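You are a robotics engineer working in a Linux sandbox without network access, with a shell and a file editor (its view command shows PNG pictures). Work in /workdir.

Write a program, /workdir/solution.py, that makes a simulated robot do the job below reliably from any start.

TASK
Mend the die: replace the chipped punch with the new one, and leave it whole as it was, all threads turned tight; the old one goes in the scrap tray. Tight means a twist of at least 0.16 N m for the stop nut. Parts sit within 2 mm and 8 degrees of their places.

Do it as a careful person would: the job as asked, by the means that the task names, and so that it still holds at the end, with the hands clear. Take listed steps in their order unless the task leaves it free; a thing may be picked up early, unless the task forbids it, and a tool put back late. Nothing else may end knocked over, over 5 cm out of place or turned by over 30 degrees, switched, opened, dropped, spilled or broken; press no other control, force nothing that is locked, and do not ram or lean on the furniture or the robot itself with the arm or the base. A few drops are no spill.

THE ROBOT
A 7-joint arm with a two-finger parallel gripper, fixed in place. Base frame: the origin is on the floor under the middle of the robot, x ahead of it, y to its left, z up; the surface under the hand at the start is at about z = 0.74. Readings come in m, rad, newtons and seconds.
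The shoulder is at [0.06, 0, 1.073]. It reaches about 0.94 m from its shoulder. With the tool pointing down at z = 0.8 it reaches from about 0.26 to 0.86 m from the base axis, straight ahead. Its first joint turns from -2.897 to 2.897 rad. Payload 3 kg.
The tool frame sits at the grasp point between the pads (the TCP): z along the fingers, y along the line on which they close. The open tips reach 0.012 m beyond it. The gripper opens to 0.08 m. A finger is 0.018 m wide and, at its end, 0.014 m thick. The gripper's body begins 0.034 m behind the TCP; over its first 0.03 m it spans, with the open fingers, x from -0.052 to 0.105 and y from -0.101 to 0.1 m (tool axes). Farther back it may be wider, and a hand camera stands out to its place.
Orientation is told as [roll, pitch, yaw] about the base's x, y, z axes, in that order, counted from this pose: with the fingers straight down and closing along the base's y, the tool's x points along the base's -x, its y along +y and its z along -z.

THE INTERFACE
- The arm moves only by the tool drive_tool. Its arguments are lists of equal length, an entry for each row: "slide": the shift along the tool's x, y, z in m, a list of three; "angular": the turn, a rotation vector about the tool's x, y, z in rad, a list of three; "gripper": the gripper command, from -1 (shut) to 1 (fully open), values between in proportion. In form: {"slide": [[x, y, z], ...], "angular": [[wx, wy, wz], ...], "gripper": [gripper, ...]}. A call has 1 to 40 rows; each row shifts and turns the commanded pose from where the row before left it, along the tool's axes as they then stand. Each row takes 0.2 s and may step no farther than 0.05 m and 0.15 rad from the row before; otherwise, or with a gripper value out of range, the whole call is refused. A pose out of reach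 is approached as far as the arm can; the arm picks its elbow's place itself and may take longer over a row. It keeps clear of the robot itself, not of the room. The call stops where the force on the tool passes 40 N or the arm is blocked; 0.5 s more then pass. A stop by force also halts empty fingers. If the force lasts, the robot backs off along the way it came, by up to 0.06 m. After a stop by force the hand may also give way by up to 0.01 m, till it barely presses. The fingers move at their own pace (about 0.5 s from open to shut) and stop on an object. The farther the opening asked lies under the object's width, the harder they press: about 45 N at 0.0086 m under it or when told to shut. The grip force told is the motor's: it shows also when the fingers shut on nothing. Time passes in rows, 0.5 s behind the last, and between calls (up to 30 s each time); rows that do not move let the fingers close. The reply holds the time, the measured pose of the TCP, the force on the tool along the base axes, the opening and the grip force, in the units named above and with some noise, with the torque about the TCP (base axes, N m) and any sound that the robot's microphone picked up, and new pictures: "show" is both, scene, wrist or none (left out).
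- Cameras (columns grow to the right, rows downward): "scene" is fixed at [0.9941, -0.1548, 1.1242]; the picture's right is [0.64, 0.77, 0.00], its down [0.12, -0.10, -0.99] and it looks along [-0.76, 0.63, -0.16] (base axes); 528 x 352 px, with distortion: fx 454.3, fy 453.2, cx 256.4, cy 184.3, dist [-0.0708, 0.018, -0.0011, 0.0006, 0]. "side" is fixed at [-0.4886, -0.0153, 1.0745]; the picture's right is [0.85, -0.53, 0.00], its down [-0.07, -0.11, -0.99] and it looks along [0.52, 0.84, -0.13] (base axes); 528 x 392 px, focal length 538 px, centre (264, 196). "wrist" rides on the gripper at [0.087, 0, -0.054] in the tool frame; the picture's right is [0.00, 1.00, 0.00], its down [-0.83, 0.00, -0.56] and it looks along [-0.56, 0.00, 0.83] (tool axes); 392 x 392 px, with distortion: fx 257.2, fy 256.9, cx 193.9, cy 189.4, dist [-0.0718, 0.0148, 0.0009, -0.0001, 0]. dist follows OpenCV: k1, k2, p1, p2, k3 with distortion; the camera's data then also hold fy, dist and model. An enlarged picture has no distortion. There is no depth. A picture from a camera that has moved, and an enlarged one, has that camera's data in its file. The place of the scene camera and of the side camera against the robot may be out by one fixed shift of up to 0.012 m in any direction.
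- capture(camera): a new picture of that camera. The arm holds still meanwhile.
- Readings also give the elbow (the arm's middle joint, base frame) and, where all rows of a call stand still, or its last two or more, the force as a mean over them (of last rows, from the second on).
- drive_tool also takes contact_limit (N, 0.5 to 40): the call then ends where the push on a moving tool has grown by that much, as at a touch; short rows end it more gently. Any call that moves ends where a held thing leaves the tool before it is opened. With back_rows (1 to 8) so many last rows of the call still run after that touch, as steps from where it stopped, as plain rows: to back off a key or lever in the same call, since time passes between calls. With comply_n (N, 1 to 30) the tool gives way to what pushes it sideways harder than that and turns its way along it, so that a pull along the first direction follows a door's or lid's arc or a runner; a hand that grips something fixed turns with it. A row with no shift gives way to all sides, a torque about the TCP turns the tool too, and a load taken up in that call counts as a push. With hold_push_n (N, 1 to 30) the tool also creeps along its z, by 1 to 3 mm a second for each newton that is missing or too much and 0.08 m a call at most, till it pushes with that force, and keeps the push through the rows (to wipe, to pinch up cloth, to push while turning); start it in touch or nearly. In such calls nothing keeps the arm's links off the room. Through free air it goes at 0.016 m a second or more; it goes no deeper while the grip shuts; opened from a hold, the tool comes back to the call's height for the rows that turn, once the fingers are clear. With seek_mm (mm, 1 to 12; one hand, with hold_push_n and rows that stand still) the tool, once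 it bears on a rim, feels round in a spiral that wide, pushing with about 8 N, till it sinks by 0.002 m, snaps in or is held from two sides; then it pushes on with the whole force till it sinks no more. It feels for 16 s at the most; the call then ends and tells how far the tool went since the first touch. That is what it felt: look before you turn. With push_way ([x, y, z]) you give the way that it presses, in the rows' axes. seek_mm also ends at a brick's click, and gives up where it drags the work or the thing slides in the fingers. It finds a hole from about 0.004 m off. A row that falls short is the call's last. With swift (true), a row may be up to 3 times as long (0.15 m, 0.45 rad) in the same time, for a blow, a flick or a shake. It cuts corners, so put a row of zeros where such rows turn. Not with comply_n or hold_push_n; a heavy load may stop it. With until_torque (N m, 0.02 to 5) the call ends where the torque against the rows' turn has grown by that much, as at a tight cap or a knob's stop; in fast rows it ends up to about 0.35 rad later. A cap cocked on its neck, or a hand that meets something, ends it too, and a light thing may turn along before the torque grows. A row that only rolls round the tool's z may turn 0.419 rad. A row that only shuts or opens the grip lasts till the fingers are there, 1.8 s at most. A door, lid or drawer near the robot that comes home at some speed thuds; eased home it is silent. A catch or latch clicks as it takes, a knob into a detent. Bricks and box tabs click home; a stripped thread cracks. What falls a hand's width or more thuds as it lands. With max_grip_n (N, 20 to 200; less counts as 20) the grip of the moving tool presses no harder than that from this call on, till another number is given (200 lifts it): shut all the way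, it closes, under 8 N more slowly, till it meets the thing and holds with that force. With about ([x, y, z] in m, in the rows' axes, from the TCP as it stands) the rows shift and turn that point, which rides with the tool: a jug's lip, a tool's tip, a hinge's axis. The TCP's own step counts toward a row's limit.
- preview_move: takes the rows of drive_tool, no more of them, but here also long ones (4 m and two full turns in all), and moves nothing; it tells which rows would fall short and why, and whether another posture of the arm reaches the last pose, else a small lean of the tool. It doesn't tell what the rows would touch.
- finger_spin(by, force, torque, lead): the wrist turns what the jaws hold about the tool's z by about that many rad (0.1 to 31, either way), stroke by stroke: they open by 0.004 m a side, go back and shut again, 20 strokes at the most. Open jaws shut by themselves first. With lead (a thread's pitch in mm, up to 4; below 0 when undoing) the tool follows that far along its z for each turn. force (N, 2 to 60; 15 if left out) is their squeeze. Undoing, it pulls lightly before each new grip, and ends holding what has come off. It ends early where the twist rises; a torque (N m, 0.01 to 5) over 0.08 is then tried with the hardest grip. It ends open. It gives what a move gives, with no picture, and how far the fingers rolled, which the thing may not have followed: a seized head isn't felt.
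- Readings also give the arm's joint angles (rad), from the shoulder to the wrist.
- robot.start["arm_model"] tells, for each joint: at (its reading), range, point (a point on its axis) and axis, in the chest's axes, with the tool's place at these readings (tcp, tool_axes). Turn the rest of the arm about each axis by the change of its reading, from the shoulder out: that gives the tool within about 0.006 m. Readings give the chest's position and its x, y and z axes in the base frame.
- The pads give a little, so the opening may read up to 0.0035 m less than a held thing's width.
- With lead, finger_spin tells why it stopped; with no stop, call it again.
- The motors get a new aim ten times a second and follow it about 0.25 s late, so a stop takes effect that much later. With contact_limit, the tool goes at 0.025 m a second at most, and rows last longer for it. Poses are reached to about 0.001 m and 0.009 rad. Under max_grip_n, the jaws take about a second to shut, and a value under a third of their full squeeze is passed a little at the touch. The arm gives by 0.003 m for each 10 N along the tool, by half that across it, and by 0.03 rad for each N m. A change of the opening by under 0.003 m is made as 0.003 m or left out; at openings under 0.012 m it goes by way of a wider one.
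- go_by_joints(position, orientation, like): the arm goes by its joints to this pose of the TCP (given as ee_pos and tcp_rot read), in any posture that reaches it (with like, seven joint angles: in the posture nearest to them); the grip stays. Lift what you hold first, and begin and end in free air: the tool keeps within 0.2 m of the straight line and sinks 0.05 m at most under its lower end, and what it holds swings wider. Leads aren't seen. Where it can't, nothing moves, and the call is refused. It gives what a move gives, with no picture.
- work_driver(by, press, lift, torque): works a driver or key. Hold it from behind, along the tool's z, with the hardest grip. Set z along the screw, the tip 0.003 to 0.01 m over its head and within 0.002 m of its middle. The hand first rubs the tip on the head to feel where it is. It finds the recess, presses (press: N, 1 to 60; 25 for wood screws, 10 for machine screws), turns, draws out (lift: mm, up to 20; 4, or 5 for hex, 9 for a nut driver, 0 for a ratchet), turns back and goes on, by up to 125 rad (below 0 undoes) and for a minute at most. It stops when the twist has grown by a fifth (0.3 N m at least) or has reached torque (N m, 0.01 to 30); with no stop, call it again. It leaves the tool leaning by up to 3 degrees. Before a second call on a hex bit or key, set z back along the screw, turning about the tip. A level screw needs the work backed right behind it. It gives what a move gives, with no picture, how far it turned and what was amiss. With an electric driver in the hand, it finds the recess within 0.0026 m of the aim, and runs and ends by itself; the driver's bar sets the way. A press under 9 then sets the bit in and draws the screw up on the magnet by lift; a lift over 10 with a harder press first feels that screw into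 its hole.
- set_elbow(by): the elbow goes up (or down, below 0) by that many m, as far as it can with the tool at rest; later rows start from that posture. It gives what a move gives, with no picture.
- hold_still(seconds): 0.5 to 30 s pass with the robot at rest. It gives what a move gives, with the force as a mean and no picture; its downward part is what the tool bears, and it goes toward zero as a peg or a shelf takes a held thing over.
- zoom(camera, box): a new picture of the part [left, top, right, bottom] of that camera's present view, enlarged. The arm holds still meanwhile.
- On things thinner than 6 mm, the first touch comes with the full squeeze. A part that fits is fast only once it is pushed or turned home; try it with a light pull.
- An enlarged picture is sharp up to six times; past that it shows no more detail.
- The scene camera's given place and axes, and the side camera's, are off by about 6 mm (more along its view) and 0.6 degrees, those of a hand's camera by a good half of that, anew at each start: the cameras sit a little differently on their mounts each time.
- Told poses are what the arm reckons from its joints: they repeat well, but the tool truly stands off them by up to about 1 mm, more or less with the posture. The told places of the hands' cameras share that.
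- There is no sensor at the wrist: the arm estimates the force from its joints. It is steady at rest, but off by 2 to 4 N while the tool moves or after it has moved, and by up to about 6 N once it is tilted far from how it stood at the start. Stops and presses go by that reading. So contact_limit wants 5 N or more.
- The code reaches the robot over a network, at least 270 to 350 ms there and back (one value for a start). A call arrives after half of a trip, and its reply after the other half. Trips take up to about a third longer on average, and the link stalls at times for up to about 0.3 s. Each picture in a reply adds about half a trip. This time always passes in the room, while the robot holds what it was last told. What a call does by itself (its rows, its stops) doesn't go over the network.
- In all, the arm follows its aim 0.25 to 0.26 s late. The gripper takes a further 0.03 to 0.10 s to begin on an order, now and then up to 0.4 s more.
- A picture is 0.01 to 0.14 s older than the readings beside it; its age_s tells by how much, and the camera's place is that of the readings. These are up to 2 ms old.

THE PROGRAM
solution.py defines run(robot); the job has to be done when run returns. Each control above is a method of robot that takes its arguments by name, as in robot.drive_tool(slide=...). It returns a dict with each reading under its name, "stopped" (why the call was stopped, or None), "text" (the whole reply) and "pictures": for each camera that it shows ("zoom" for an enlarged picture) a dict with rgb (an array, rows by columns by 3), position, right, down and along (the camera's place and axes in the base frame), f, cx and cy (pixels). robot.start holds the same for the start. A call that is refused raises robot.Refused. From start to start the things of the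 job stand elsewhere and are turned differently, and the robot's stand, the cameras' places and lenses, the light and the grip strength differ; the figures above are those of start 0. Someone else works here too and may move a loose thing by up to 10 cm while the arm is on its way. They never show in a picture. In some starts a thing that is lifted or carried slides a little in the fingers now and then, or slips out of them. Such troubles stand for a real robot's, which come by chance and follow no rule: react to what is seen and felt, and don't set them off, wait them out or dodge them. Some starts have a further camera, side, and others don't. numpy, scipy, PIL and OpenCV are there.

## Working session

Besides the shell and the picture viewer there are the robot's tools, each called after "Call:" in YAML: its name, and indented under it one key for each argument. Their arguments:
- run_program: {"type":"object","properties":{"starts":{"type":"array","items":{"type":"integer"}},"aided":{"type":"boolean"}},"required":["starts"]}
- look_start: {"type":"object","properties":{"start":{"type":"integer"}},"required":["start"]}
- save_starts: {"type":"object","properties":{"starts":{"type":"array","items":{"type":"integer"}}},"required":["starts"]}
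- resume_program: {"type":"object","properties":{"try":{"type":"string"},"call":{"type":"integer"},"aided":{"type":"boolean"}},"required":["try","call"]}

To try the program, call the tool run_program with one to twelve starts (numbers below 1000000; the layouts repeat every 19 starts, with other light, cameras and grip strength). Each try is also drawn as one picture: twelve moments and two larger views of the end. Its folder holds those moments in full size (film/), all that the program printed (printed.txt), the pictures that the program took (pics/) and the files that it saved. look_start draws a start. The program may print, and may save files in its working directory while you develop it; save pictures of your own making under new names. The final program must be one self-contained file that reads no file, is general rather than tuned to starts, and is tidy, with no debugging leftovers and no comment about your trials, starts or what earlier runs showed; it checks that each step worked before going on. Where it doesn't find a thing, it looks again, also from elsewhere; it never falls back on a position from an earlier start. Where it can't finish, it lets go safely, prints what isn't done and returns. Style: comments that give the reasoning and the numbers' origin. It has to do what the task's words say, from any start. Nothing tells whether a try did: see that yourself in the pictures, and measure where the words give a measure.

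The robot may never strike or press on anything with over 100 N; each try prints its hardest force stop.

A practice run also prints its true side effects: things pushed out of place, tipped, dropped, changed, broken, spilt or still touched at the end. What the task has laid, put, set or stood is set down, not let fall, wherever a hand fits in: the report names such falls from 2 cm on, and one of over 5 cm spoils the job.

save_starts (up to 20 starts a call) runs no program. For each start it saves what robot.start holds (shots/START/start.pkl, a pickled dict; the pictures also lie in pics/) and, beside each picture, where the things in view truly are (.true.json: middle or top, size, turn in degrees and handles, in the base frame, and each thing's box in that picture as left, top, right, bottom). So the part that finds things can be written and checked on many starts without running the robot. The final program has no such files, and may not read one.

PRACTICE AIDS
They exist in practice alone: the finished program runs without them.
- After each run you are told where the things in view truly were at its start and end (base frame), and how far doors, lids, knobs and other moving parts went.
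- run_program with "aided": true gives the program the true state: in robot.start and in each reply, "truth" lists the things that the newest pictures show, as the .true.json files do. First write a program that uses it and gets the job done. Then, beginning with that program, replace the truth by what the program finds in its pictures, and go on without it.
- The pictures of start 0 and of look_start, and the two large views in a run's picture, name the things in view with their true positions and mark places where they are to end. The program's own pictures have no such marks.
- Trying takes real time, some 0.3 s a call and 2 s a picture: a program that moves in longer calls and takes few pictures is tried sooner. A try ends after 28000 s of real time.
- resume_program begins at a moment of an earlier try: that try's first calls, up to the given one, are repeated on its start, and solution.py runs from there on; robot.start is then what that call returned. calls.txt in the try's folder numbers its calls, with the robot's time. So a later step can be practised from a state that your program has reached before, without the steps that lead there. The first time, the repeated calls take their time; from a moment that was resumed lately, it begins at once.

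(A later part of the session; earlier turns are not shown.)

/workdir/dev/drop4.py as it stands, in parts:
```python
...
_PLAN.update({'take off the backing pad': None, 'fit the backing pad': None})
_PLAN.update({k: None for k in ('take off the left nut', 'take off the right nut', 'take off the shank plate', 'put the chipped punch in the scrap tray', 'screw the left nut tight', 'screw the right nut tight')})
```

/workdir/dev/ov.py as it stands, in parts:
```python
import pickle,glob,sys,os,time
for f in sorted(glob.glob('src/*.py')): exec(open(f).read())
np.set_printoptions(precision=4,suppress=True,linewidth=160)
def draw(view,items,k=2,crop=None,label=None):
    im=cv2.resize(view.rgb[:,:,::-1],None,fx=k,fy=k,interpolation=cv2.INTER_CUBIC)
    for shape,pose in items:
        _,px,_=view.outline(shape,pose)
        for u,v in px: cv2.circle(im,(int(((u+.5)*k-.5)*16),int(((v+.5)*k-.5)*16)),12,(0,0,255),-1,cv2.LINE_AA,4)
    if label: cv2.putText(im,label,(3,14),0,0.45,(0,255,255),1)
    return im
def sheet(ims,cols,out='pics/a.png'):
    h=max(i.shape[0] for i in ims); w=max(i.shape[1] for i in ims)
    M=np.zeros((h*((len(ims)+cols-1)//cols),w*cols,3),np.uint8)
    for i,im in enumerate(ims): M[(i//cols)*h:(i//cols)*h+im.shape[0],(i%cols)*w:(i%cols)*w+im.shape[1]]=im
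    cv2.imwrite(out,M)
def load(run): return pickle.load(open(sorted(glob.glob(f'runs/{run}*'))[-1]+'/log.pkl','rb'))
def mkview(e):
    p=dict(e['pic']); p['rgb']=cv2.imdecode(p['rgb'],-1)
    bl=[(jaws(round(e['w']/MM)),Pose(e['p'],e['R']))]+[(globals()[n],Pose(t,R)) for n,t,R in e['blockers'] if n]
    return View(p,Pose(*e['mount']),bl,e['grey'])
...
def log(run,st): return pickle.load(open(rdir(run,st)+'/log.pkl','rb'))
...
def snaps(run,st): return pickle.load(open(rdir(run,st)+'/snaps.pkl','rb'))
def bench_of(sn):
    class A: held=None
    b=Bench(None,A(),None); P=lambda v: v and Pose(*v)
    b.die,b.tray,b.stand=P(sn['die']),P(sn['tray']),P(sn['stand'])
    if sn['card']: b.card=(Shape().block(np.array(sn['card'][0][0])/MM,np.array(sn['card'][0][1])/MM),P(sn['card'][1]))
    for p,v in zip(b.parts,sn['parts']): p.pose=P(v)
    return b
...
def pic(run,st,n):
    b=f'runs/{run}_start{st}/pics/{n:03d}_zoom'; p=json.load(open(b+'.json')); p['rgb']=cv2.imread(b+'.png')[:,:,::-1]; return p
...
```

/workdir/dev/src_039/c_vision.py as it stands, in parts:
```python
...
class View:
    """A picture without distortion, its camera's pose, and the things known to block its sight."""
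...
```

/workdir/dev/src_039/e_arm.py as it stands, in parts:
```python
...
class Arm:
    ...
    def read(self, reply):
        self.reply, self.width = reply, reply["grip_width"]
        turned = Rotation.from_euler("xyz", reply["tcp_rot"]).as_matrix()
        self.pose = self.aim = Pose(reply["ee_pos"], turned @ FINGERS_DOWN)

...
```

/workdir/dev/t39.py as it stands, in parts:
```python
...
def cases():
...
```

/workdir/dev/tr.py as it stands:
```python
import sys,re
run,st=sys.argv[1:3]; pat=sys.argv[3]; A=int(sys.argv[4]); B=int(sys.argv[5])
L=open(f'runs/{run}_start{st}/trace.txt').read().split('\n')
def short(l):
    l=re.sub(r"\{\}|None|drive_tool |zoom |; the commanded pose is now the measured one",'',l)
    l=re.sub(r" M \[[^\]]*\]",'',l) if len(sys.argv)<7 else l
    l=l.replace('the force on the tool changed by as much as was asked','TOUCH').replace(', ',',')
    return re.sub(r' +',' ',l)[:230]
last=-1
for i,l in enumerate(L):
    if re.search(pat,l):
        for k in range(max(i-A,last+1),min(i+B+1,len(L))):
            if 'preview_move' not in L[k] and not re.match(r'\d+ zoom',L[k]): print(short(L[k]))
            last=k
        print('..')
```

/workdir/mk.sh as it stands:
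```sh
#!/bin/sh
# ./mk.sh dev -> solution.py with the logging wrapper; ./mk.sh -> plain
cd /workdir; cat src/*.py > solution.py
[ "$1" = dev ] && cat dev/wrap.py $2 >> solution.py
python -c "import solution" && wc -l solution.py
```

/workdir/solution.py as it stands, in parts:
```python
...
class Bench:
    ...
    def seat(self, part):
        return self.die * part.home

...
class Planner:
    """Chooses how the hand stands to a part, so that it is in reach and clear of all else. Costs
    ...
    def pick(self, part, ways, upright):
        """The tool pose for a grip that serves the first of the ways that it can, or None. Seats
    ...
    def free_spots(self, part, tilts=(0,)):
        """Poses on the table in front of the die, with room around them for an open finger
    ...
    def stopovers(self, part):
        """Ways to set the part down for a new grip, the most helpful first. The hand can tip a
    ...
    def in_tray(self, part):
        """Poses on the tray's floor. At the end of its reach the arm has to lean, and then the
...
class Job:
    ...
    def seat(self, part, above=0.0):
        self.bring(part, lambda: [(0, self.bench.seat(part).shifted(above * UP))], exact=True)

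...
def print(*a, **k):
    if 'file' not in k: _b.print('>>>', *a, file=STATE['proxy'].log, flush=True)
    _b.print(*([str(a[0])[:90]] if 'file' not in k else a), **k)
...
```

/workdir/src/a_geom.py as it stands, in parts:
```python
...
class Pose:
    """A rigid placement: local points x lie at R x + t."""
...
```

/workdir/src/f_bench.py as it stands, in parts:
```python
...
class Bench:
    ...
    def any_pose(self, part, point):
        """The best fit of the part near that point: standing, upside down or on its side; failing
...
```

```bash
cd /workdir; python dev/tr.py 040 330 "no room" 28 12 | cut -c1-170; python dev/tr.py 041 328 "not in the fingers" 9 4 | cut -c1-170; python - <<'E'
exec(open('dev/ov.py').read())
ims=[]
for r,st,k in (('040',330,6),('041',328,6)):
  for e in [e for e in log(r,st) if e['tag'] in('see','see_hold')][:k]:
    v=mkview(e); f=e['fits'][0]
    ims.append(cv2.resize(draw(v,[(globals()[f[0]],Pose(f[1],f[2]))],k=1,label='%d %s %.2f'%(e['n'],e['tag'],f[3])),(260,260)))
sheet(ims,6)
E
```

```text
57 go_by_joints take/travel/gets_to/unwind {'position': [0.5501989294010113,0.07563735594335862,1.146],'orientation': [0,0,0.15309197552771847],'like': [0.153091975527718
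59 park/take/travel/go t 932.1 [0.7657,0.1088,0.9244] [-0.054,0.484,-1.086] F [1.6,-0.3,-0.1] w 0.04 0.1 
60 park/take/travel/go t 934.4 [0.7659,0.1088,0.8141] [-0.054,0.485,-1.094] F [0.8,1.1,-1.2] w 0.04 0.0 
 fit see NUT 0.60 at [0.7553 0.1257 0.7703] moved [ 0.4 0.3 -1.1] tilt 179.3 turn [1. 0.7 0.1]
62 carry_out/park/take/creep {'contact_limit': 10} t 938.8 [0.7547,0.1264,0.7738] [-0.042,0.461,-1.087] F [1.5,0.2,1.6] w 0.04 0.2 
63 carry_out/park/take/grip {'max_grip_n': 40} t 940.3 [0.7547,0.1264,0.7737] [-0.042,0.461,-1.087] F [1.2,0.2,1.6] w 0.0266 43.7 
 fit see_hold NUT 0.67 at [0.7549 0.125 0.77 ] moved [-0.4 -0.6 -0.3] tilt 177.2 turn [ 0. -2.1 0. ]
65 park/take/withdraw/go t 944.0 [0.7673,0.1088,0.8146] [-0.054,0.485,-1.093] F [0.9,0.6,-3.6] w 0.0266 43.6 
66 take/withdraw/rise/go t 946.5 [0.7663,0.1089,0.8445] [-0.054,0.485,-1.093] F [1.6,0.1,-2.1] w 0.0266 44.2 
67 take/withdraw/rise/go t 948.3 [0.7665,0.109,0.9251] [-0.054,0.485,-1.093] F [1.4,0.4,-1.9] w 0.0266 43.9 
 fit see_hold NUT 0.68 at [0.7667 0.1083 0.9208] moved [ 0.1 0.6 -0.6] tilt 179.0 turn [-0.3 3.7 0. ]
70 park/put/travel/go t 954.0 [0.6462,0.3501,0.9241] [-0.042,0.473,-0.04] F [0.8,0.3,-0.8] w 0.0266 43.8 
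72 carry_out/park/put/go t 956.9 [0.6464,0.349,0.786] [-0.033,0.475,-0.037] F [0.9,0.4,-0.5] w 0.0266 43.0 
 fit see_hold NUT 0.68 at [0.6476 0.349 0.7819] moved [0.4 0.1 0.2] tilt 179.4 turn [0.3 0.2 0. ]
74 carry_out/park/put/go t 958.8 [0.6465,0.3492,0.7842] [-0.042,0.485,-0.04] F [0.9,1.2,-0.2] w 0.0266 43.6 
75 carry_out/park/put/creep {'contact_limit': 6} t 962.9 [0.6473,0.3493,0.7561] [-0.042,0.485,-0.04] F [-0.3,0.6,1.2] w 0.0266 44.3 stopped in row 16: TOUCH; the commande
76 park/put/release/grip {'max_grip_n': 200} t 964.3 [0.6474,0.3492,0.7561] [-0.04,0.485,-0.04] F [-0.2,0.5,1.5] w 0.0407 0.1 
77 carry_out/park/put/go t 966.3 [0.6679,0.3508,0.7964] [-0.04,0.483,-0.04] F [0.0,1.1,-1.2] w 0.0407 0.0 
 fit see NUT 0.79 at [0.6489 0.3494 0.7466] moved [ 0.9 -0.1 -5.3] tilt 174.4 turn [-0.2 5.6 0.1]
>>> right nut: there is no room to grip it
79 park/withdraw/rise/go t 995.8 [0.6677,0.3506,0.8259] [-0.04,0.485,-0.04] F [1.2,0.3,-1.7] w 0.0407 0.0 
80 park/withdraw/rise/go t 997.6 [0.6676,0.3502,0.9251] [-0.04,0.485,-0.04] F [1.6,1.7,-0.5] w 0.0407 0.0 
83 <genexpr>/view_from/travel/go t 1000.7 [0.6579,0.3463,0.9249] [0.003,0.201,0.529] F [1.3,0.1,-0.6] w 0.0796 0.0 
84 <genexpr>/view_from/travel/go t 1002.3 [0.6586,0.3466,0.8833] [-0.004,0.195,0.526] F [1.0,-0.1,-0.1] w 0.0796 0.2 
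 fit any_pose NUT 0.79 at [0.6473 0.3497 0.736 ] moved [-20.6 -1.1 -3.1] tilt 4.1 turn [-3.9 -1.3 0.1]
 fit any_pose NUT 0.74 at [0.6477 0.3498 0.7506] moved [-20.2 -1. -1.4] tilt 177.8 turn [ 0.4 -2.1 -0. ]
 fit any_pose NUT 0.38 at [0.6564 0.3499 0.7527] moved [-18. -0.9 -0.3] tilt 84.5 turn [-5.5 11.4 0.7]
87 <genexpr>/view_from/rise/go t 1013.8 [0.6581,0.3465,0.9248] [-0.004,0.195,0.526] F [0.7,0.4,-0.5] w 0.0796 0.0 
..
 fit spot_block STAND 0.92 at [0.76 0.2195 0.74 ] moved [-11.1 8.1 0. ] tilt 0.0 turn [ 0. 0. 90.]
>>> found [-26. 80. 14.] tilt 89
33 seat/take/travel/go t 902.0 [0.7384,0.4332,0.9239] [-0.005,0.121,-2.533] F [-1.9,0.1,1.3] w 0.0485 0.1 
34 seat/take/travel/go t 904.3 [0.7384,0.4334,0.8058] [-0.005,0.122,-2.533] F [-1.3,1.2,1.2] w 0.0485 0.1 
 fit see PUNCH 0.76 at [0.7447 0.4539 0.7534] moved [-0.3 0.4 -0. ] tilt 89.6 turn [0.1 0.1 0. ]
36 carry_out/seat/take/creep {'contact_limit': 10} t 908.8 [0.7432,0.4366,0.7603] [-0.005,0.122,-2.533] F [-0.9,1.0,1.1] w 0.0485 0.1 
37 carry_out/seat/take/grip {'max_grip_n': 40} t 910.5 [0.7431,0.4366,0.7601] [-0.005,0.122,-2.533] F [-0.4,0.9,0.6] w 0.015 36.2 
>>> new punch: it is not in the fingers
38 carry_out/seat/withdraw/grip {'max_grip_n': 200} t 912.0 [0.7431,0.4367,0.7601] [-0.005,0.122,-2.533] F [-0.4,0.7,0.6] w 0.049 0.3 
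39 carry_out/seat/withdraw/go t 915.1 [0.7389,0.433,0.8061] [-0.012,0.122,-2.535] F [-1.4,1.8,0.7] w 0.049 0.0 
40 seat/withdraw/rise/go t 917.6 [0.7391,0.4327,0.836] [-0.012,0.122,-2.535] F [-0.5,0.5,0.1] w 0.049 0.1 
41 seat/withdraw/rise/go t 919.4 [0.7385,0.4325,0.9251] [-0.012,0.12,-2.535] F [-1.2,0.4,1.0] w 0.049 0.1 
..
```

View /workdir/pics/a.png

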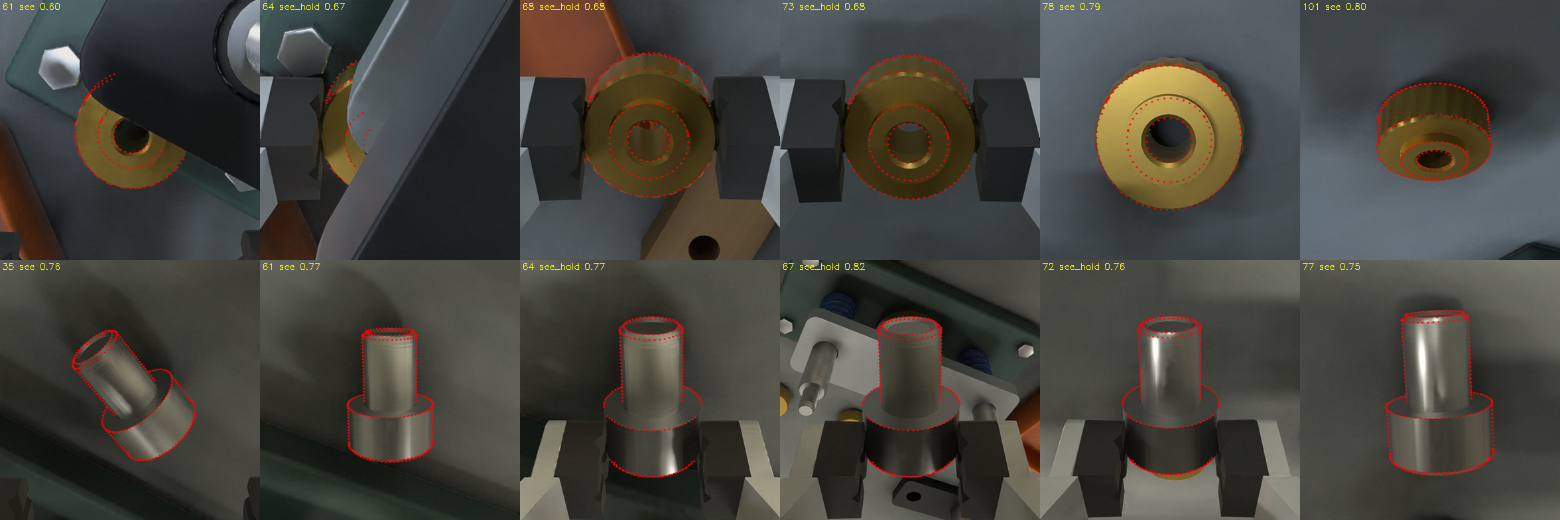

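```bash
cd /workdir && ./mk.sh && awk 'length>120' solution.py; python -m pyflakes solution.py 2>&1 | head; ls runs/*/snaps.pkl | sed 's/runs.//;s/.snaps.pkl//' | tr '\n' ' ' | cut -c1-1500; cat > dev/t44.py <<'E'
import sys
src=open('dev/ov.py').read().replace("'src/*.py'",repr(sys.argv[1]+'/*.py')); exec(src)
for d in sorted(glob.glob('runs/025_start*/snaps.pkl')+glob.glob('runs/02[0-4]_start*/snaps.pkl'))[-20:]:
    for sn in pickle.load(open(d,'rb')):
        n=sn['name']
        if not (n.startswith('fit') or n.startswith('put') or 'off the shank' in n): continue
        b=bench_of(sn); part=[p for p in b.parts if p.name in n][0]
        if part.pose is None: continue
        P=Planner(b); ex=n.startswith('fit')
        ways=[(lambda:[(0,b.seat(part))]) if ex else (lambda:P.in_tray(part)) if 'tray' in n else (lambda:P.free_spots(part)),*P.stopovers(part)]
        t=P.pick(part,ways,1 if ex else len(ways))
        print(d,n,t and (t.t.round(4),t.R[:,1:].round(2).ravel()),flush=True)
E
(timeout 550 python dev/t44.py src > /tmp/o0 2>&1 & timeout 550 python dev/t44.py dev/src_039 > /tmp/o1 2>&1; wait); echo; wc -l /tmp/o0 /tmp/o1; diff /tmp/o0 /tmp/o1 | head; grep -c None /tmp/o0
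```

```text
1670 solution.py
python3.13: No module named pyflakes
017_start39 017_start40 017_start42 017_start43 017_start45 017_start50 017_start55 017_start57 018_start58 018_start59 018_start60 018_start61 018_start62 018_start63 018_start65 018_start66 018_start67 018_start68 018_start69 018_start70 019_start109 019_start112 019_start113 019_start76 019_start80 019_start83 019_start90 019_start91 019_start92 019_start93 019_start94 019_start95 020_start102 020_start111 020_start112 020_start131 020_start83 020_start93 020_start95 020_start99 021_start1 021_start10 021_start11 021_start14 021_start2 021_start3 021_start6 021_start9 022_start1 022_start12 022_start4 022_start9 024_start1 024_start12 024_start4 024_start9 027_start0 027_start1 027_start2 027_start3 027_start5 027_start6 027_start7 027_start9 028_start1 028_start10 028_start11 028_start2 028_start3 028_start5 029_start1 029_start10 029_start13 029_start18 029_start2 029_start3 030_start10 030_start11 030_start13 030_start18 030_start3 030_start8 032_start1 032_start10 032_start11 032_start2 032_start3 032_start8 034_start1 034_start12 034_start15 034_start3 035_start1 035_start10 035_start12 035_start14 035_start2 035_start3 035_start5 035_start6 035_start8 035_start9 036_start11 036_start13 036_start16 036_start2 036_start6 036_start8 037_start11 037_start15 037_start18 037_start2 037_start4 037_start6 038_start15 038_start18 038_start4 038_start6 040_start330 041_start328 

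   75 /tmp/o0
   75 /tmp/o1
  150 total
0
```

```bash
cd /workdir && cat > dev/t45.py <<'E'
exec(open('dev/t39.py').read().split("if __name__")[0])
name,b,part,_=list(cases())[1]
class Ey:
    def look(s,point,radius,bl): return View(pic('039',328,s.n),Pose([0.0019,0.001,-0.0007]),bl,View(pic('039',328,1020)).grey)
b.eye=Ey(); old=b.old.pose; b.new.pose=None
for n in (1002,1008,1015):
    b.eye.n=n
    for who,known in (('new',True),('new',False),('old',False)):
        b.old.pose=old if known else None
        pose,s=b.any_pose(getattr(b,who),old([0,0,0.012])); print(n,who,known,round(s,2),pose and pose.t)
E
timeout 550 python dev/t45.py
```

```text
1002 new True 0 None
1002 new False 0 None
1002 old False 0.81 [0.6402 0.2413 0.7445]
1008 new True 0 None
1008 new False 0 None
1008 old False 0.85 [0.6407 0.241  0.7442]
1015 new True 0 None
1015 new False 0 None
1015 old False 0.92 [0.6411 0.2401 0.7439]
```

```bash
cd /workdir && ./mk.sh && grep -c "development wrapper\|pickle\|open(" solution.py; cp solution.py dev/solution_042.py; cp -r src dev/src_042
```

```text
1670 solution.py
0
```

Call:
run_program:
  starts: [336,337,338,340,341,342,343,344,345,347,348,349]

```text
start 336: the program ran to its end; ended at 1334 s after 379 calls; force stops 0; side effects: none; picture: runs/042_start336/film.png
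truly, at the start (base frame, m): die ring middle [0.659, 0.11, 0.769], turned -90.0 degrees; die spring middle [0.659, 0.162, 0.778], turned -90.0 degrees; die spring middle [0.659, 0.058, 0.778], turned -90.0 degrees; punch plate middle [0.659, 0.11, 0.803], turned -90.0 degrees; punch middle [0.748, 0.253, 0.758], turned -1.0 degrees; backing pad middle [0.659, 0.11, 0.824], turned -90.0 degrees; shank plate middle [0.659, 0.11, 0.847], turned -90.0 degrees; stop nut middle [0.659, 0.162, 0.847], turned -90.0 degrees; stop nut middle [0.659, 0.058, 0.847], turned -90.0 degrees; chipped punch middle [0.659, 0.11, 0.804], turned -90.0 degrees; die scrap top [0.68, -0.225, 0.744], turned -90.0 degrees
truly, at the end (base frame, m): die ring middle [0.659, 0.11, 0.769], turned -90.0 degrees; die spring middle [0.659, 0.162, 0.778], turned -90.0 degrees; die spring middle [0.659, 0.058, 0.778], turned -90.0 degrees; punch plate middle [0.66, 0.11, 0.803], turned -90.0 degrees; punch middle [0.66, 0.11, 0.804], turned -31.0 degrees; backing pad middle [0.66, 0.11, 0.824], turned -90.0 degrees; shank plate middle [0.66, 0.111, 0.847], turned -90.0 degrees; stop nut middle [0.659, 0.162, 0.847], turned -118.0 degrees; stop nut middle [0.659, 0.058, 0.847], turned 90.0 degrees; die scrap top [0.68, -0.225, 0.744], turned -90.0 degrees; punch stand middle [0.76, -0.08, 0.751], turned -90.0 degrees; die leaflet middle [0.944, 0.14, 0.873], turned -92.0 degrees; scrap tray middle [0.68, -0.225, 0.755], turned -90.0 degrees
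The left nut is tight: it holds 0.28 N m.
The right nut is tight: it holds 0.33 N m.
The die is mended.

start 337: the program ran to its end; ended at 1300 s after 379 calls; force stops 0; side effects: none; picture: runs/042_start337/film.png
truly, at the start (base frame, m): die ring middle [0.759, 0.11, 0.769], turned -90.0 degrees; die spring middle [0.759, 0.162, 0.778], turned -90.0 degrees; die spring middle [0.759, 0.058, 0.778], turned -90.0 degrees; punch plate middle [0.76, 0.11, 0.803], turned -90.0 degrees; punch middle [0.698, 0.193, 0.758], turned -56.0 degrees; backing pad middle [0.76, 0.11, 0.824], turned -90.0 degrees; shank plate middle [0.76, 0.11, 0.847], turned -90.0 degrees; stop nut middle [0.76, 0.162, 0.847], turned -90.0 degrees; stop nut middle [0.76, 0.058, 0.847], turned -90.0 degrees; chipped punch middle [0.76, 0.11, 0.804], turned -90.0 degrees; die scrap top [0.779, -0.225, 0.744], turned -90.0 degrees
truly, at the end (base frame, m): die ring middle [0.759, 0.11, 0.769], turned -90.0 degrees; die spring middle [0.76, 0.162, 0.778], turned -90.0 degrees; die spring middle [0.76, 0.058, 0.778], turned -90.0 degrees; punch plate middle [0.76, 0.11, 0.803], turned -90.0 degrees; punch middle [0.76, 0.11, 0.804], turned -12.0 degrees; backing pad middle [0.76, 0.11, 0.824], turned -151.0 degrees; shank plate middle [0.76, 0.11, 0.847], turned -90.0 degrees; stop nut middle [0.76, 0.162, 0.847], turned 76.0 degrees; stop nut middle [0.759, 0.058, 0.847], turned 92.0 degrees; chipped punch middle [0.776, -0.225, 0.762], turned -122.0 degrees; die scrap top [0.78, -0.225, 0.744], turned -90.0 degrees; die leaflet middle [0.949, 0.219, 0.873], turned -83.0 degrees; punch stand middle [0.86, -0.08, 0.751], turned -90.0 degrees; scrap tray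 middle [0.78, -0.225, 0.755], turned -90.0 degrees
The left nut is tight: it holds 0.27 N m.
The right nut is tight: it holds 0.28 N m.
The die is mended.

start 338: the program ran to its end; ended at 1312 s after 371 calls; force stops 0; side effects: none; picture: runs/042_start338/film.png
truly, at the start (base frame, m): die ring middle [0.389, 0.686, 0.769], turned -45.0 degrees; die spring middle [0.352, 0.722, 0.778], turned -45.0 degrees; die spring middle [0.425, 0.649, 0.778], turned -45.0 degrees; punch plate middle [0.389, 0.686, 0.803], turned -45.0 degrees; punch middle [0.5, 0.516, 0.758], turned -155.0 degrees; backing pad middle [0.389, 0.686, 0.824], turned -45.0 degrees; shank plate middle [0.389, 0.686, 0.847], turned -45.0 degrees; stop nut middle [0.352, 0.722, 0.847], turned -45.0 degrees; stop nut middle [0.425, 0.649, 0.847], turned -45.0 degrees; chipped punch middle [0.389, 0.686, 0.804], turned -45.0 degrees; die scrap top [0.64, 0.463, 0.744], turned -45.0 degrees
truly, at the end (base frame, m): die ring middle [0.389, 0.686, 0.769], turned -45.0 degrees; die spring middle [0.352, 0.722, 0.778], turned -45.0 degrees; die spring middle [0.425, 0.649, 0.778], turned -45.0 degrees; punch plate middle [0.389, 0.685, 0.803], turned -45.0 degrees; punch middle [0.389, 0.685, 0.804], turned 174.0 degrees; backing pad middle [0.389, 0.686, 0.824], turned -105.0 degrees; shank plate middle [0.389, 0.686, 0.847], turned -45.0 degrees; stop nut middle [0.352, 0.722, 0.847], turned 121.0 degrees; stop nut middle [0.425, 0.649, 0.847], turned 133.0 degrees; chipped punch middle [0.638, 0.466, 0.762], turned -81.0 degrees; die scrap top [0.64, 0.463, 0.744], turned -45.0 degrees; die leaflet middle [0.469, 0.915, 0.873], turned -42.0 degrees;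 punch stand middle [0.594, 0.622, 0.751], turned -45.0 degrees; scrap tray middle [0.64, 0.463, 0.755], turned -45.0 degrees
The left nut is tight: it holds 0.33 N m.
The right nut is tight: it holds 0.28 N m.
The die is mended.

start 340: the program ran to its end; ended at 1734 s after 489 calls; force stops 0; side effects: none; picture: runs/042_start340/film.png
truly, at the start (base frame, m): die ring middle [0.759, 0.31, 0.769], turned -90.0 degrees; die spring middle [0.759, 0.362, 0.778], turned -90.0 degrees; die spring middle [0.759, 0.258, 0.778], turned -90.0 degrees; punch plate middle [0.759, 0.31, 0.803], turned -90.0 degrees; punch middle [0.841, 0.272, 0.758], turned 65.0 degrees; backing pad middle [0.759, 0.31, 0.824], turned -90.0 degrees; shank plate middle [0.759, 0.31, 0.847], turned -90.0 degrees; stop nut middle [0.759, 0.362, 0.847], turned -90.0 degrees; stop nut middle [0.759, 0.258, 0.847], turned -90.0 degrees; chipped punch middle [0.759, 0.31, 0.804], turned -90.0 degrees; die scrap top [0.78, -0.025, 0.744], turned -90.0 degrees
truly, at the end (base frame, m): die ring middle [0.759, 0.31, 0.769], turned -90.0 degrees; die spring middle [0.759, 0.362, 0.778], turned -90.0 degrees; die spring middle [0.759, 0.258, 0.778], turned -90.0 degrees; punch plate middle [0.759, 0.31, 0.803], turned -90.0 degrees; punch middle [0.76, 0.311, 0.804], turned -79.0 degrees; shank plate middle [0.76, 0.311, 0.847], turned -90.0 degrees; stop nut middle [0.759, 0.362, 0.847], turned 85.0 degrees; stop nut middle [0.759, 0.258, 0.847], turned -100.0 degrees; chipped punch middle [0.78, -0.025, 0.762], turned -122.0 degrees; die scrap top [0.78, -0.025, 0.744], turned -90.0 degrees; punch stand middle [0.859, 0.12, 0.751], turned -90.0 degrees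; die leaflet middle [1.011, 0.416, 0.873], turned -84.0 degrees; scrap tray middle [0.78, -0.025, 0.755], turned -90.0 degrees
new punch: stopped in row 8: the held thing left the tool; the commanded pose is now the measured one
The left nut is tight: it holds 0.27 N m.
The right nut is tight: it holds 0.24 N m.
The die is mended.

start 341: the program ran to its end; ended at 1314 s after 380 calls; force stops 0; side effects: none; picture: runs/042_start341/film.png
truly, at the start (base frame, m): die ring middle [0.659, 0.31, 0.769], turned -90.0 degrees; die spring middle [0.659, 0.362, 0.778], turned -90.0 degrees; die spring middle [0.659, 0.258, 0.778], turned -90.0 degrees; punch plate middle [0.659, 0.31, 0.803], turned -90.0 degrees; punch middle [0.75, 0.336, 0.758], turned 156.0 degrees; backing pad middle [0.659, 0.31, 0.824], turned -90.0 degrees; shank plate middle [0.659, 0.31, 0.847], turned -90.0 degrees; stop nut middle [0.659, 0.362, 0.847], turned -90.0 degrees; stop nut middle [0.659, 0.258, 0.847], turned -90.0 degrees; chipped punch middle [0.659, 0.31, 0.804], turned -90.0 degrees; die scrap top [0.68, -0.025, 0.744], turned -90.0 degrees
truly, at the end (base frame, m): die ring middle [0.659, 0.31, 0.769], turned -90.0 degrees; die spring middle [0.659, 0.362, 0.778], turned -90.0 degrees; die spring middle [0.659, 0.258, 0.778], turned -90.0 degrees; punch plate middle [0.659, 0.31, 0.803], turned -90.0 degrees; punch middle [0.66, 0.311, 0.804], turned 111.0 degrees; backing pad middle [0.66, 0.311, 0.824], turned -90.0 degrees; shank plate middle [0.66, 0.31, 0.847], turned -90.0 degrees; stop nut middle [0.659, 0.362, 0.847], turned 95.0 degrees; stop nut middle [0.659, 0.258, 0.847], turned 85.0 degrees; chipped punch middle [0.68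, -0.024, 0.762], turned -122.0 degrees; die scrap top [0.68, -0.025, 0.744], turned -90.0 degrees; die leaflet middle [0.909, 0.364, 0.873], turned -89.0 degrees; punch stand middle [0.759, 0.12, 0.751], turned -90.0 degrees; scrap tray middle [0.68, -0.025, 0.755], turned -90.0 degrees
The left nut is tight: it holds 0.33 N m.
The right nut is tight: it holds 0.33 N m.
The die is mended.

start 342: the program ran to its end; ended at 1302 s after 368 calls; force stops 0; side effects: none; picture: runs/042_start342/film.png
truly, at the start (base frame, m): die ring middle [-0.01, 0.76, 0.769], turned 0.0 degrees; die spring middle [-0.062, 0.76, 0.778], turned 0.0 degrees; die spring middle [0.042, 0.759, 0.778], turned 0.0 degrees; punch plate middle [-0.01, 0.76, 0.803], turned 0.0 degrees; punch middle [0.135, 0.714, 0.758], turned -125.0 degrees; backing pad middle [-0.01, 0.76, 0.824], turned 0.0 degrees; shank plate middle [-0.01, 0.76, 0.847], turned 0.0 degrees; stop nut middle [-0.062, 0.76, 0.847], turned 0.0 degrees; stop nut middle [0.042, 0.759, 0.847], turned 0.0 degrees; chipped punch middle [-0.01, 0.76, 0.804], turned 0.0 degrees; die scrap top [0.325, 0.779, 0.744], turned 0.0 degrees
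truly, at the end (base frame, m): die ring middle [-0.01, 0.76, 0.769], turned 0.0 degrees; die spring middle [-0.062, 0.76, 0.778], turned 0.0 degrees; die spring middle [0.042, 0.76, 0.778], turned 0.0 degrees; punch plate middle [-0.01, 0.76, 0.803], turned 0.0 degrees; punch middle [-0.009, 0.76, 0.804], turned -155.0 degrees; backing pad middle [-0.01, 0.76, 0.824], turned -60.0 degrees; shank plate middle [-0.009, 0.76, 0.847], turned 0.0 degrees; stop nut middle [-0.062, 0.76, 0.847], turned -177.0 degrees; stop nut middle [0.042, 0.759, 0.847], turned 173.0 degrees; chipped punch middle [0.326, 0.781, 0.762], turned -49.0 degrees; punch stand middle [0.18, 0.859, 0.751], turned 0.0 degrees; die leaflet middle [-0.081, 1.024, 0.873], turned 4.0 degrees; scrap tray middle [0.325, 0.779, 0.755], turned 0.0 degrees
The left nut is tight: it holds 0.23 N m.
The right nut is tight: it holds 0.28 N m.
The die is mended.

start 343: the program ran to its end; ended at 1412 s after 416 calls; force stops 0; side effects: none; picture: runs/042_start343/film.png
truly, at the start (base frame, m): die ring middle [0.659, 0.21, 0.769], turned -90.0 degrees; die spring middle [0.659, 0.262, 0.778], turned -90.0 degrees; die spring middle [0.659, 0.158, 0.778], turned -90.0 degrees; punch plate middle [0.659, 0.21, 0.803], turned -90.0 degrees; punch middle [0.752, 0.316, 0.758], turned 132.0 degrees; backing pad middle [0.659, 0.21, 0.824], turned -90.0 degrees; shank plate middle [0.659, 0.21, 0.847], turned -90.0 degrees; stop nut middle [0.659, 0.262, 0.847], turned -90.0 degrees; stop nut middle [0.659, 0.158, 0.847], turned -90.0 degrees; chipped punch middle [0.659, 0.21, 0.804], turned -90.0 degrees; die scrap top [0.68, -0.125, 0.744], turned -90.0 degrees
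truly, at the end (base frame, m): die ring middle [0.659, 0.21, 0.769], turned -90.0 degrees; die spring middle [0.659, 0.262, 0.778], turned -90.0 degrees; die spring middle [0.659, 0.158, 0.778], turned -90.0 degrees; punch plate middle [0.659, 0.21, 0.803], turned -90.0 degrees; backing pad middle [0.66, 0.211, 0.824], turned -150.0 degrees; shank plate middle [0.66, 0.21, 0.847], turned -90.0 degrees; stop nut middle [0.659, 0.262, 0.847], turned 95.0 degrees; stop nut middle [0.659, 0.158, 0.847], turned 78.0 degrees; chipped punch middle [0.679, -0.124, 0.762], turned -58.0 degrees; die scrap top [0.68, -0.125, 0.744], turned -90.0 degrees; die leaflet middle [0.915, 0.192, 0.873], turned -88.0 degrees; punch stand middle [0.759, 0.02, 0.751], turned -90.0 degrees; scrap tray middle [0.68, -0.125, 0.755], turned -90.0 degrees
chipped punch: stopped in row 5: the held thing left the tool; the commanded pose is now the measured one
The left nut is tight: it holds 0.20 N m.
right nut: stopped in row 4: the held thing left the tool; the commanded pose is now the measured one
The right nut is tight: it holds 0.34 N m.
The die is mended.

start 344: the program ran to its end; ended at 1465 s after 436 calls; force stops 0; side effects: none; picture: runs/042_start344/film.png
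truly, at the start (base frame, m): die ring middle [0.659, 0.41, 0.769], turned -90.0 degrees; die spring middle [0.659, 0.462, 0.778], turned -90.0 degrees; die spring middle [0.659, 0.358, 0.778], turned -90.0 degrees; punch plate middle [0.66, 0.41, 0.803], turned -90.0 degrees; punch middle [0.788, 0.329, 0.758], turned -145.0 degrees; shank plate middle [0.66, 0.41, 0.847], turned -90.0 degrees; stop nut middle [0.659, 0.462, 0.847], turned -90.0 degrees; stop nut middle [0.659, 0.358, 0.847], turned -90.0 degrees; chipped punch middle [0.66, 0.41, 0.804], turned -90.0 degrees; die scrap top [0.679, 0.075, 0.744], turned -90.0 degrees; scrap tray middle [0.679, 0.075, 0.755], turned -90.0 degrees; punch stand middle [0.76, 0.22, 0.751], turned -90.0 degrees
truly, at the end (base frame, m): die ring middle [0.659, 0.41, 0.769], turned -90.0 degrees; die spring middle [0.659, 0.462, 0.778], turned -90.0 degrees; die spring middle [0.66, 0.358, 0.778], turned -90.0 degrees; punch plate middle [0.66, 0.41, 0.803], turned -90.0 degrees; punch middle [0.66, 0.41, 0.804], turned 49.0 degrees; shank plate middle [0.659, 0.41, 0.847], turned -90.0 degrees; stop nut middle [0.66, 0.462, 0.847], turned 98.0 degrees; stop nut middle [0.659, 0.358, 0.847], turned 87.0 degrees; chipped punch middle [0.68, 0.076, 0.762], turned -53.0 degrees; die scrap top [0.68, 0.075, 0.744], turned -90.0 degrees; punch stand middle [0.76, 0.22, 0.751], turned -90.0 degrees; die leaflet middle [0.933, 0.428, 0.873], turned -86.0 degrees; scrap tray middle [0.68, 0.075, 0.755], turned -90.0 degrees
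new punch: it is not where it should be
The left nut is tight: it holds 0.28 N m.
The right nut is tight: it holds 0.30 N m.
The die is mended.

start 345: the program ran to its end; ended at 1380 s after 398 calls; force stops 0; side effects: none; picture: runs/042_start345/film.png
truly, at the start (base frame, m): die ring middle [0.65, -0.353, 0.769], turned -135.0 degrees; die spring middle [0.687, -0.317, 0.778], turned -135.0 degrees; die spring middle [0.613, -0.39, 0.778], turned -135.0 degrees; punch plate middle [0.65, -0.353, 0.803], turned -135.0 degrees; punch middle [0.491, -0.442, 0.758], turned 7.0 degrees; backing pad middle [0.65, -0.353, 0.824], turned -135.0 degrees; shank plate middle [0.65, -0.353, 0.847], turned -135.0 degrees; stop nut middle [0.687, -0.317, 0.847], turned -135.0 degrees; stop nut middle [0.613, -0.39, 0.847], turned -135.0 degrees; chipped punch middle [0.65, -0.353, 0.804], turned -135.0 degrees; die scrap top [0.427, -0.604, 0.744], turned -135.0 degrees
truly, at the end (base frame, m): die ring middle [0.65, -0.353, 0.769], turned -135.0 degrees; die spring middle [0.687, -0.317, 0.778], turned -135.0 degrees; die spring middle [0.613, -0.39, 0.778], turned -135.0 degrees; punch plate middle [0.65, -0.353, 0.803], turned -135.0 degrees; punch middle [0.65, -0.353, 0.804], turned -23.0 degrees; backing pad middle [0.65, -0.353, 0.824], turned -127.0 degrees; shank plate middle [0.65, -0.354, 0.847], turned -135.0 degrees; stop nut middle [0.687, -0.317, 0.847], turned 37.0 degrees; stop nut middle [0.613, -0.39, 0.847], turned -135.0 degrees; chipped punch middle [0.429, -0.6, 0.762], turned -103.0 degrees; die scrap top [0.427, -0.604, 0.744], turned -135.0 degrees; punch stand middle [0.586, -0.558, 0.751], turned -135.0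 degrees; die leaflet middle [0.76, -0.62, 0.873], turned -128.0 degrees; scrap tray middle [0.427, -0.604, 0.755], turned -135.0 degrees
backing pad: stopped in row 5: the held thing left the tool; the commanded pose is now the measured one
The left nut is tight: it holds 0.28 N m.
The right nut is tight: it holds 0.21 N m.
The die is mended.

start 347: the program ran to its end; ended at 1308 s after 367 calls; force stops 0; side effects: none; picture: runs/042_start347/film.png
truly, at the start (base frame, m): die ring middle [0.659, 0.41, 0.769], turned -90.0 degrees; die spring middle [0.659, 0.462, 0.778], turned -90.0 degrees; die spring middle [0.659, 0.358, 0.778], turned -90.0 degrees; punch plate middle [0.66, 0.41, 0.803], turned -90.0 degrees; punch middle [0.711, 0.365, 0.758], turned -63.0 degrees; backing pad middle [0.66, 0.41, 0.824], turned -90.0 degrees; shank plate middle [0.66, 0.41, 0.847], turned -90.0 degrees; stop nut middle [0.659, 0.462, 0.847], turned -90.0 degrees; stop nut middle [0.659, 0.358, 0.847], turned -90.0 degrees; chipped punch middle [0.66, 0.41, 0.804], turned -90.0 degrees; die scrap top [0.641, 0.242, 0.744], turned -14.0 degrees
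truly, at the end (base frame, m): die ring middle [0.659, 0.41, 0.769], turned -90.0 degrees; die spring middle [0.66, 0.462, 0.778], turned -90.0 degrees; die spring middle [0.66, 0.358, 0.778], turned -90.0 degrees; punch plate middle [0.66, 0.41, 0.803], turned -90.0 degrees; punch middle [0.66, 0.41, 0.804], turned -80.0 degrees; shank plate middle [0.66, 0.41, 0.847], turned -90.0 degrees; stop nut middle [0.659, 0.462, 0.847], turned 93.0 degrees; stop nut middle [0.659, 0.358, 0.847], turned -83.0 degrees; chipped punch middle [0.641, 0.242, 0.762], turned -52.0 degrees; die scrap top [0.641, 0.242, 0.744], turned -14.0 degrees; scrap tray middle [0.641, 0.242, 0.755], turned -14.0 degrees; die leaflet middle [0.897, 0.36, 0.873], turned -90.0 degrees; punch stand middle [0.76, 0.22, 0.751], turned -90.0 degrees
The left nut is tight: it holds 0.34 N m.
The right nut is tight: it holds 0.21 N m.
The die is mended.

start 348: the program ran to its end; ended at 1289 s after 367 calls; force stops 0; side effects: none; picture: runs/042_start348/film.png
truly, at the start (base frame, m): die ring middle [0.459, 0.615, 0.769], turned -45.0 degrees; die spring middle [0.422, 0.652, 0.778], turned -45.0 degrees; die spring middle [0.496, 0.578, 0.778], turned -45.0 degrees; punch plate middle [0.459, 0.615, 0.803], turned -45.0 degrees; punch middle [0.648, 0.47, 0.758], turned -62.0 degrees; backing pad middle [0.459, 0.615, 0.824], turned -45.0 degrees; shank plate middle [0.459, 0.615, 0.847], turned -45.0 degrees; stop nut middle [0.422, 0.652, 0.847], turned -45.0 degrees; stop nut middle [0.496, 0.578, 0.847], turned -45.0 degrees; chipped punch middle [0.459, 0.615, 0.804], turned -45.0 degrees; die scrap top [0.71, 0.392, 0.744], turned -45.0 degrees
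truly, at the end (base frame, m): die ring middle [0.459, 0.615, 0.769], turned -45.0 degrees; die spring middle [0.422, 0.652, 0.778], turned -45.0 degrees; die spring middle [0.496, 0.578, 0.778], turned -45.0 degrees; punch plate middle [0.459, 0.615, 0.803], turned -45.0 degrees; punch middle [0.46, 0.615, 0.804], turned -91.0 degrees; backing pad middle [0.459, 0.615, 0.824], turned -45.0 degrees; shank plate middle [0.459, 0.615, 0.847], turned -45.0 degrees; stop nut middle [0.422, 0.652, 0.847], turned 132.0 degrees; stop nut middle [0.496, 0.578, 0.847], turned 136.0 degrees; chipped punch middle [0.71, 0.392, 0.762], turned -74.0 degrees; die scrap top [0.71, 0.392, 0.744], turned -45.0 degrees; die leaflet middle [0.502, 0.825, 0.873], turned -45.0 degrees; punch stand middle [0.664, 0.551, 0.751], turned -45.0 degrees; scrap tray middle [0.71, 0.392, 0.755], turned -45.0 degrees
The left nut is tight: it holds 0.36 N m.
The right nut is tight: it holds 0.23 N m.
The die is mended.

start 349: the program ran to its end; ended at 1350 s after 396 calls; force stops 0; side effects: none; picture: runs/042_start349/film.png
truly, at the start (base frame, m): die ring middle [0.759, 0.21, 0.769], turned -90.0 degrees; die spring middle [0.759, 0.262, 0.778], turned -90.0 degrees; die spring middle [0.759, 0.158, 0.778], turned -90.0 degrees; punch plate middle [0.76, 0.21, 0.803], turned -90.0 degrees; punch middle [0.86, 0.252, 0.758], turned 110.0 degrees; backing pad middle [0.76, 0.21, 0.824], turned -90.0 degrees; shank plate middle [0.76, 0.21, 0.847], turned -90.0 degrees; stop nut middle [0.76, 0.262, 0.847], turned -90.0 degrees; stop nut middle [0.76, 0.158, 0.847], turned -90.0 degrees; chipped punch middle [0.76, 0.21, 0.804], turned -90.0 degrees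; die scrap top [0.735, 0.039, 0.744], turned -39.0 degrees
truly, at the end (base frame, m): die ring middle [0.759, 0.21, 0.769], turned -90.0 degrees; die spring middle [0.76, 0.262, 0.778], turned -90.0 degrees; die spring middle [0.76, 0.158, 0.778], turned -90.0 degrees; punch plate middle [0.76, 0.21, 0.803], turned -90.0 degrees; backing pad middle [0.76, 0.211, 0.824], turned -90.0 degrees; shank plate middle [0.76, 0.21, 0.847], turned -90.0 degrees; stop nut middle [0.759, 0.262, 0.847], turned -91.0 degrees; stop nut middle [0.759, 0.158, 0.847], turned 87.0 degrees; chipped punch middle [0.735, 0.039, 0.762], turned -120.0 degrees; die scrap top [0.735, 0.039, 0.744], turned -39.0 degrees; scrap tray middle [0.735, 0.039, 0.755], turned -39.0 degrees; die leaflet middle [1.011, 0.177, 0.873], turned -90.0 degrees; punch stand middle [0.86, 0.02, 0.751], turned -90.0 degrees
The left nut is tight: it holds 0.24 N m.
The right nut is tight: it holds 0.24 N m.
The die is mended.
```

```bash
cd /workdir && cmp solution.py dev/solution_042.py && echo same && wc -l solution.py && cat dev/ends.py && ls -d runs/042* && python dev/ends.py runs/042_start*
```

```text
same
1670 solution.py
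import sys,glob,cv2,numpy as np
ims=[]
for d in sys.argv[1:]:
    f=sorted(glob.glob(d+'/pics/*zoom.png'),key=lambda p:int(p.split('/')[-1].split('_')[0]))
    for p in (f[-4],f[-5]):
        im=cv2.resize(cv2.imread(p),(260,260),interpolation=cv2.INTER_AREA); cv2.putText(im,d.split('start')[1],(3,16),0,0.55,(0,255,255),1); ims.append(im)
while len(ims)%6: ims.append(ims[0]*0)
cv2.imwrite('pics/ends.png',np.vstack([np.hstack(ims[i:i+6]) for i in range(0,len(ims),6)]))
runs/042_start336
runs/042_start337
runs/042_start338
runs/042_start340
runs/042_start341
runs/042_start342
runs/042_start343
runs/042_start344
runs/042_start345
runs/042_start347
runs/042_start348
runs/042_start349
```

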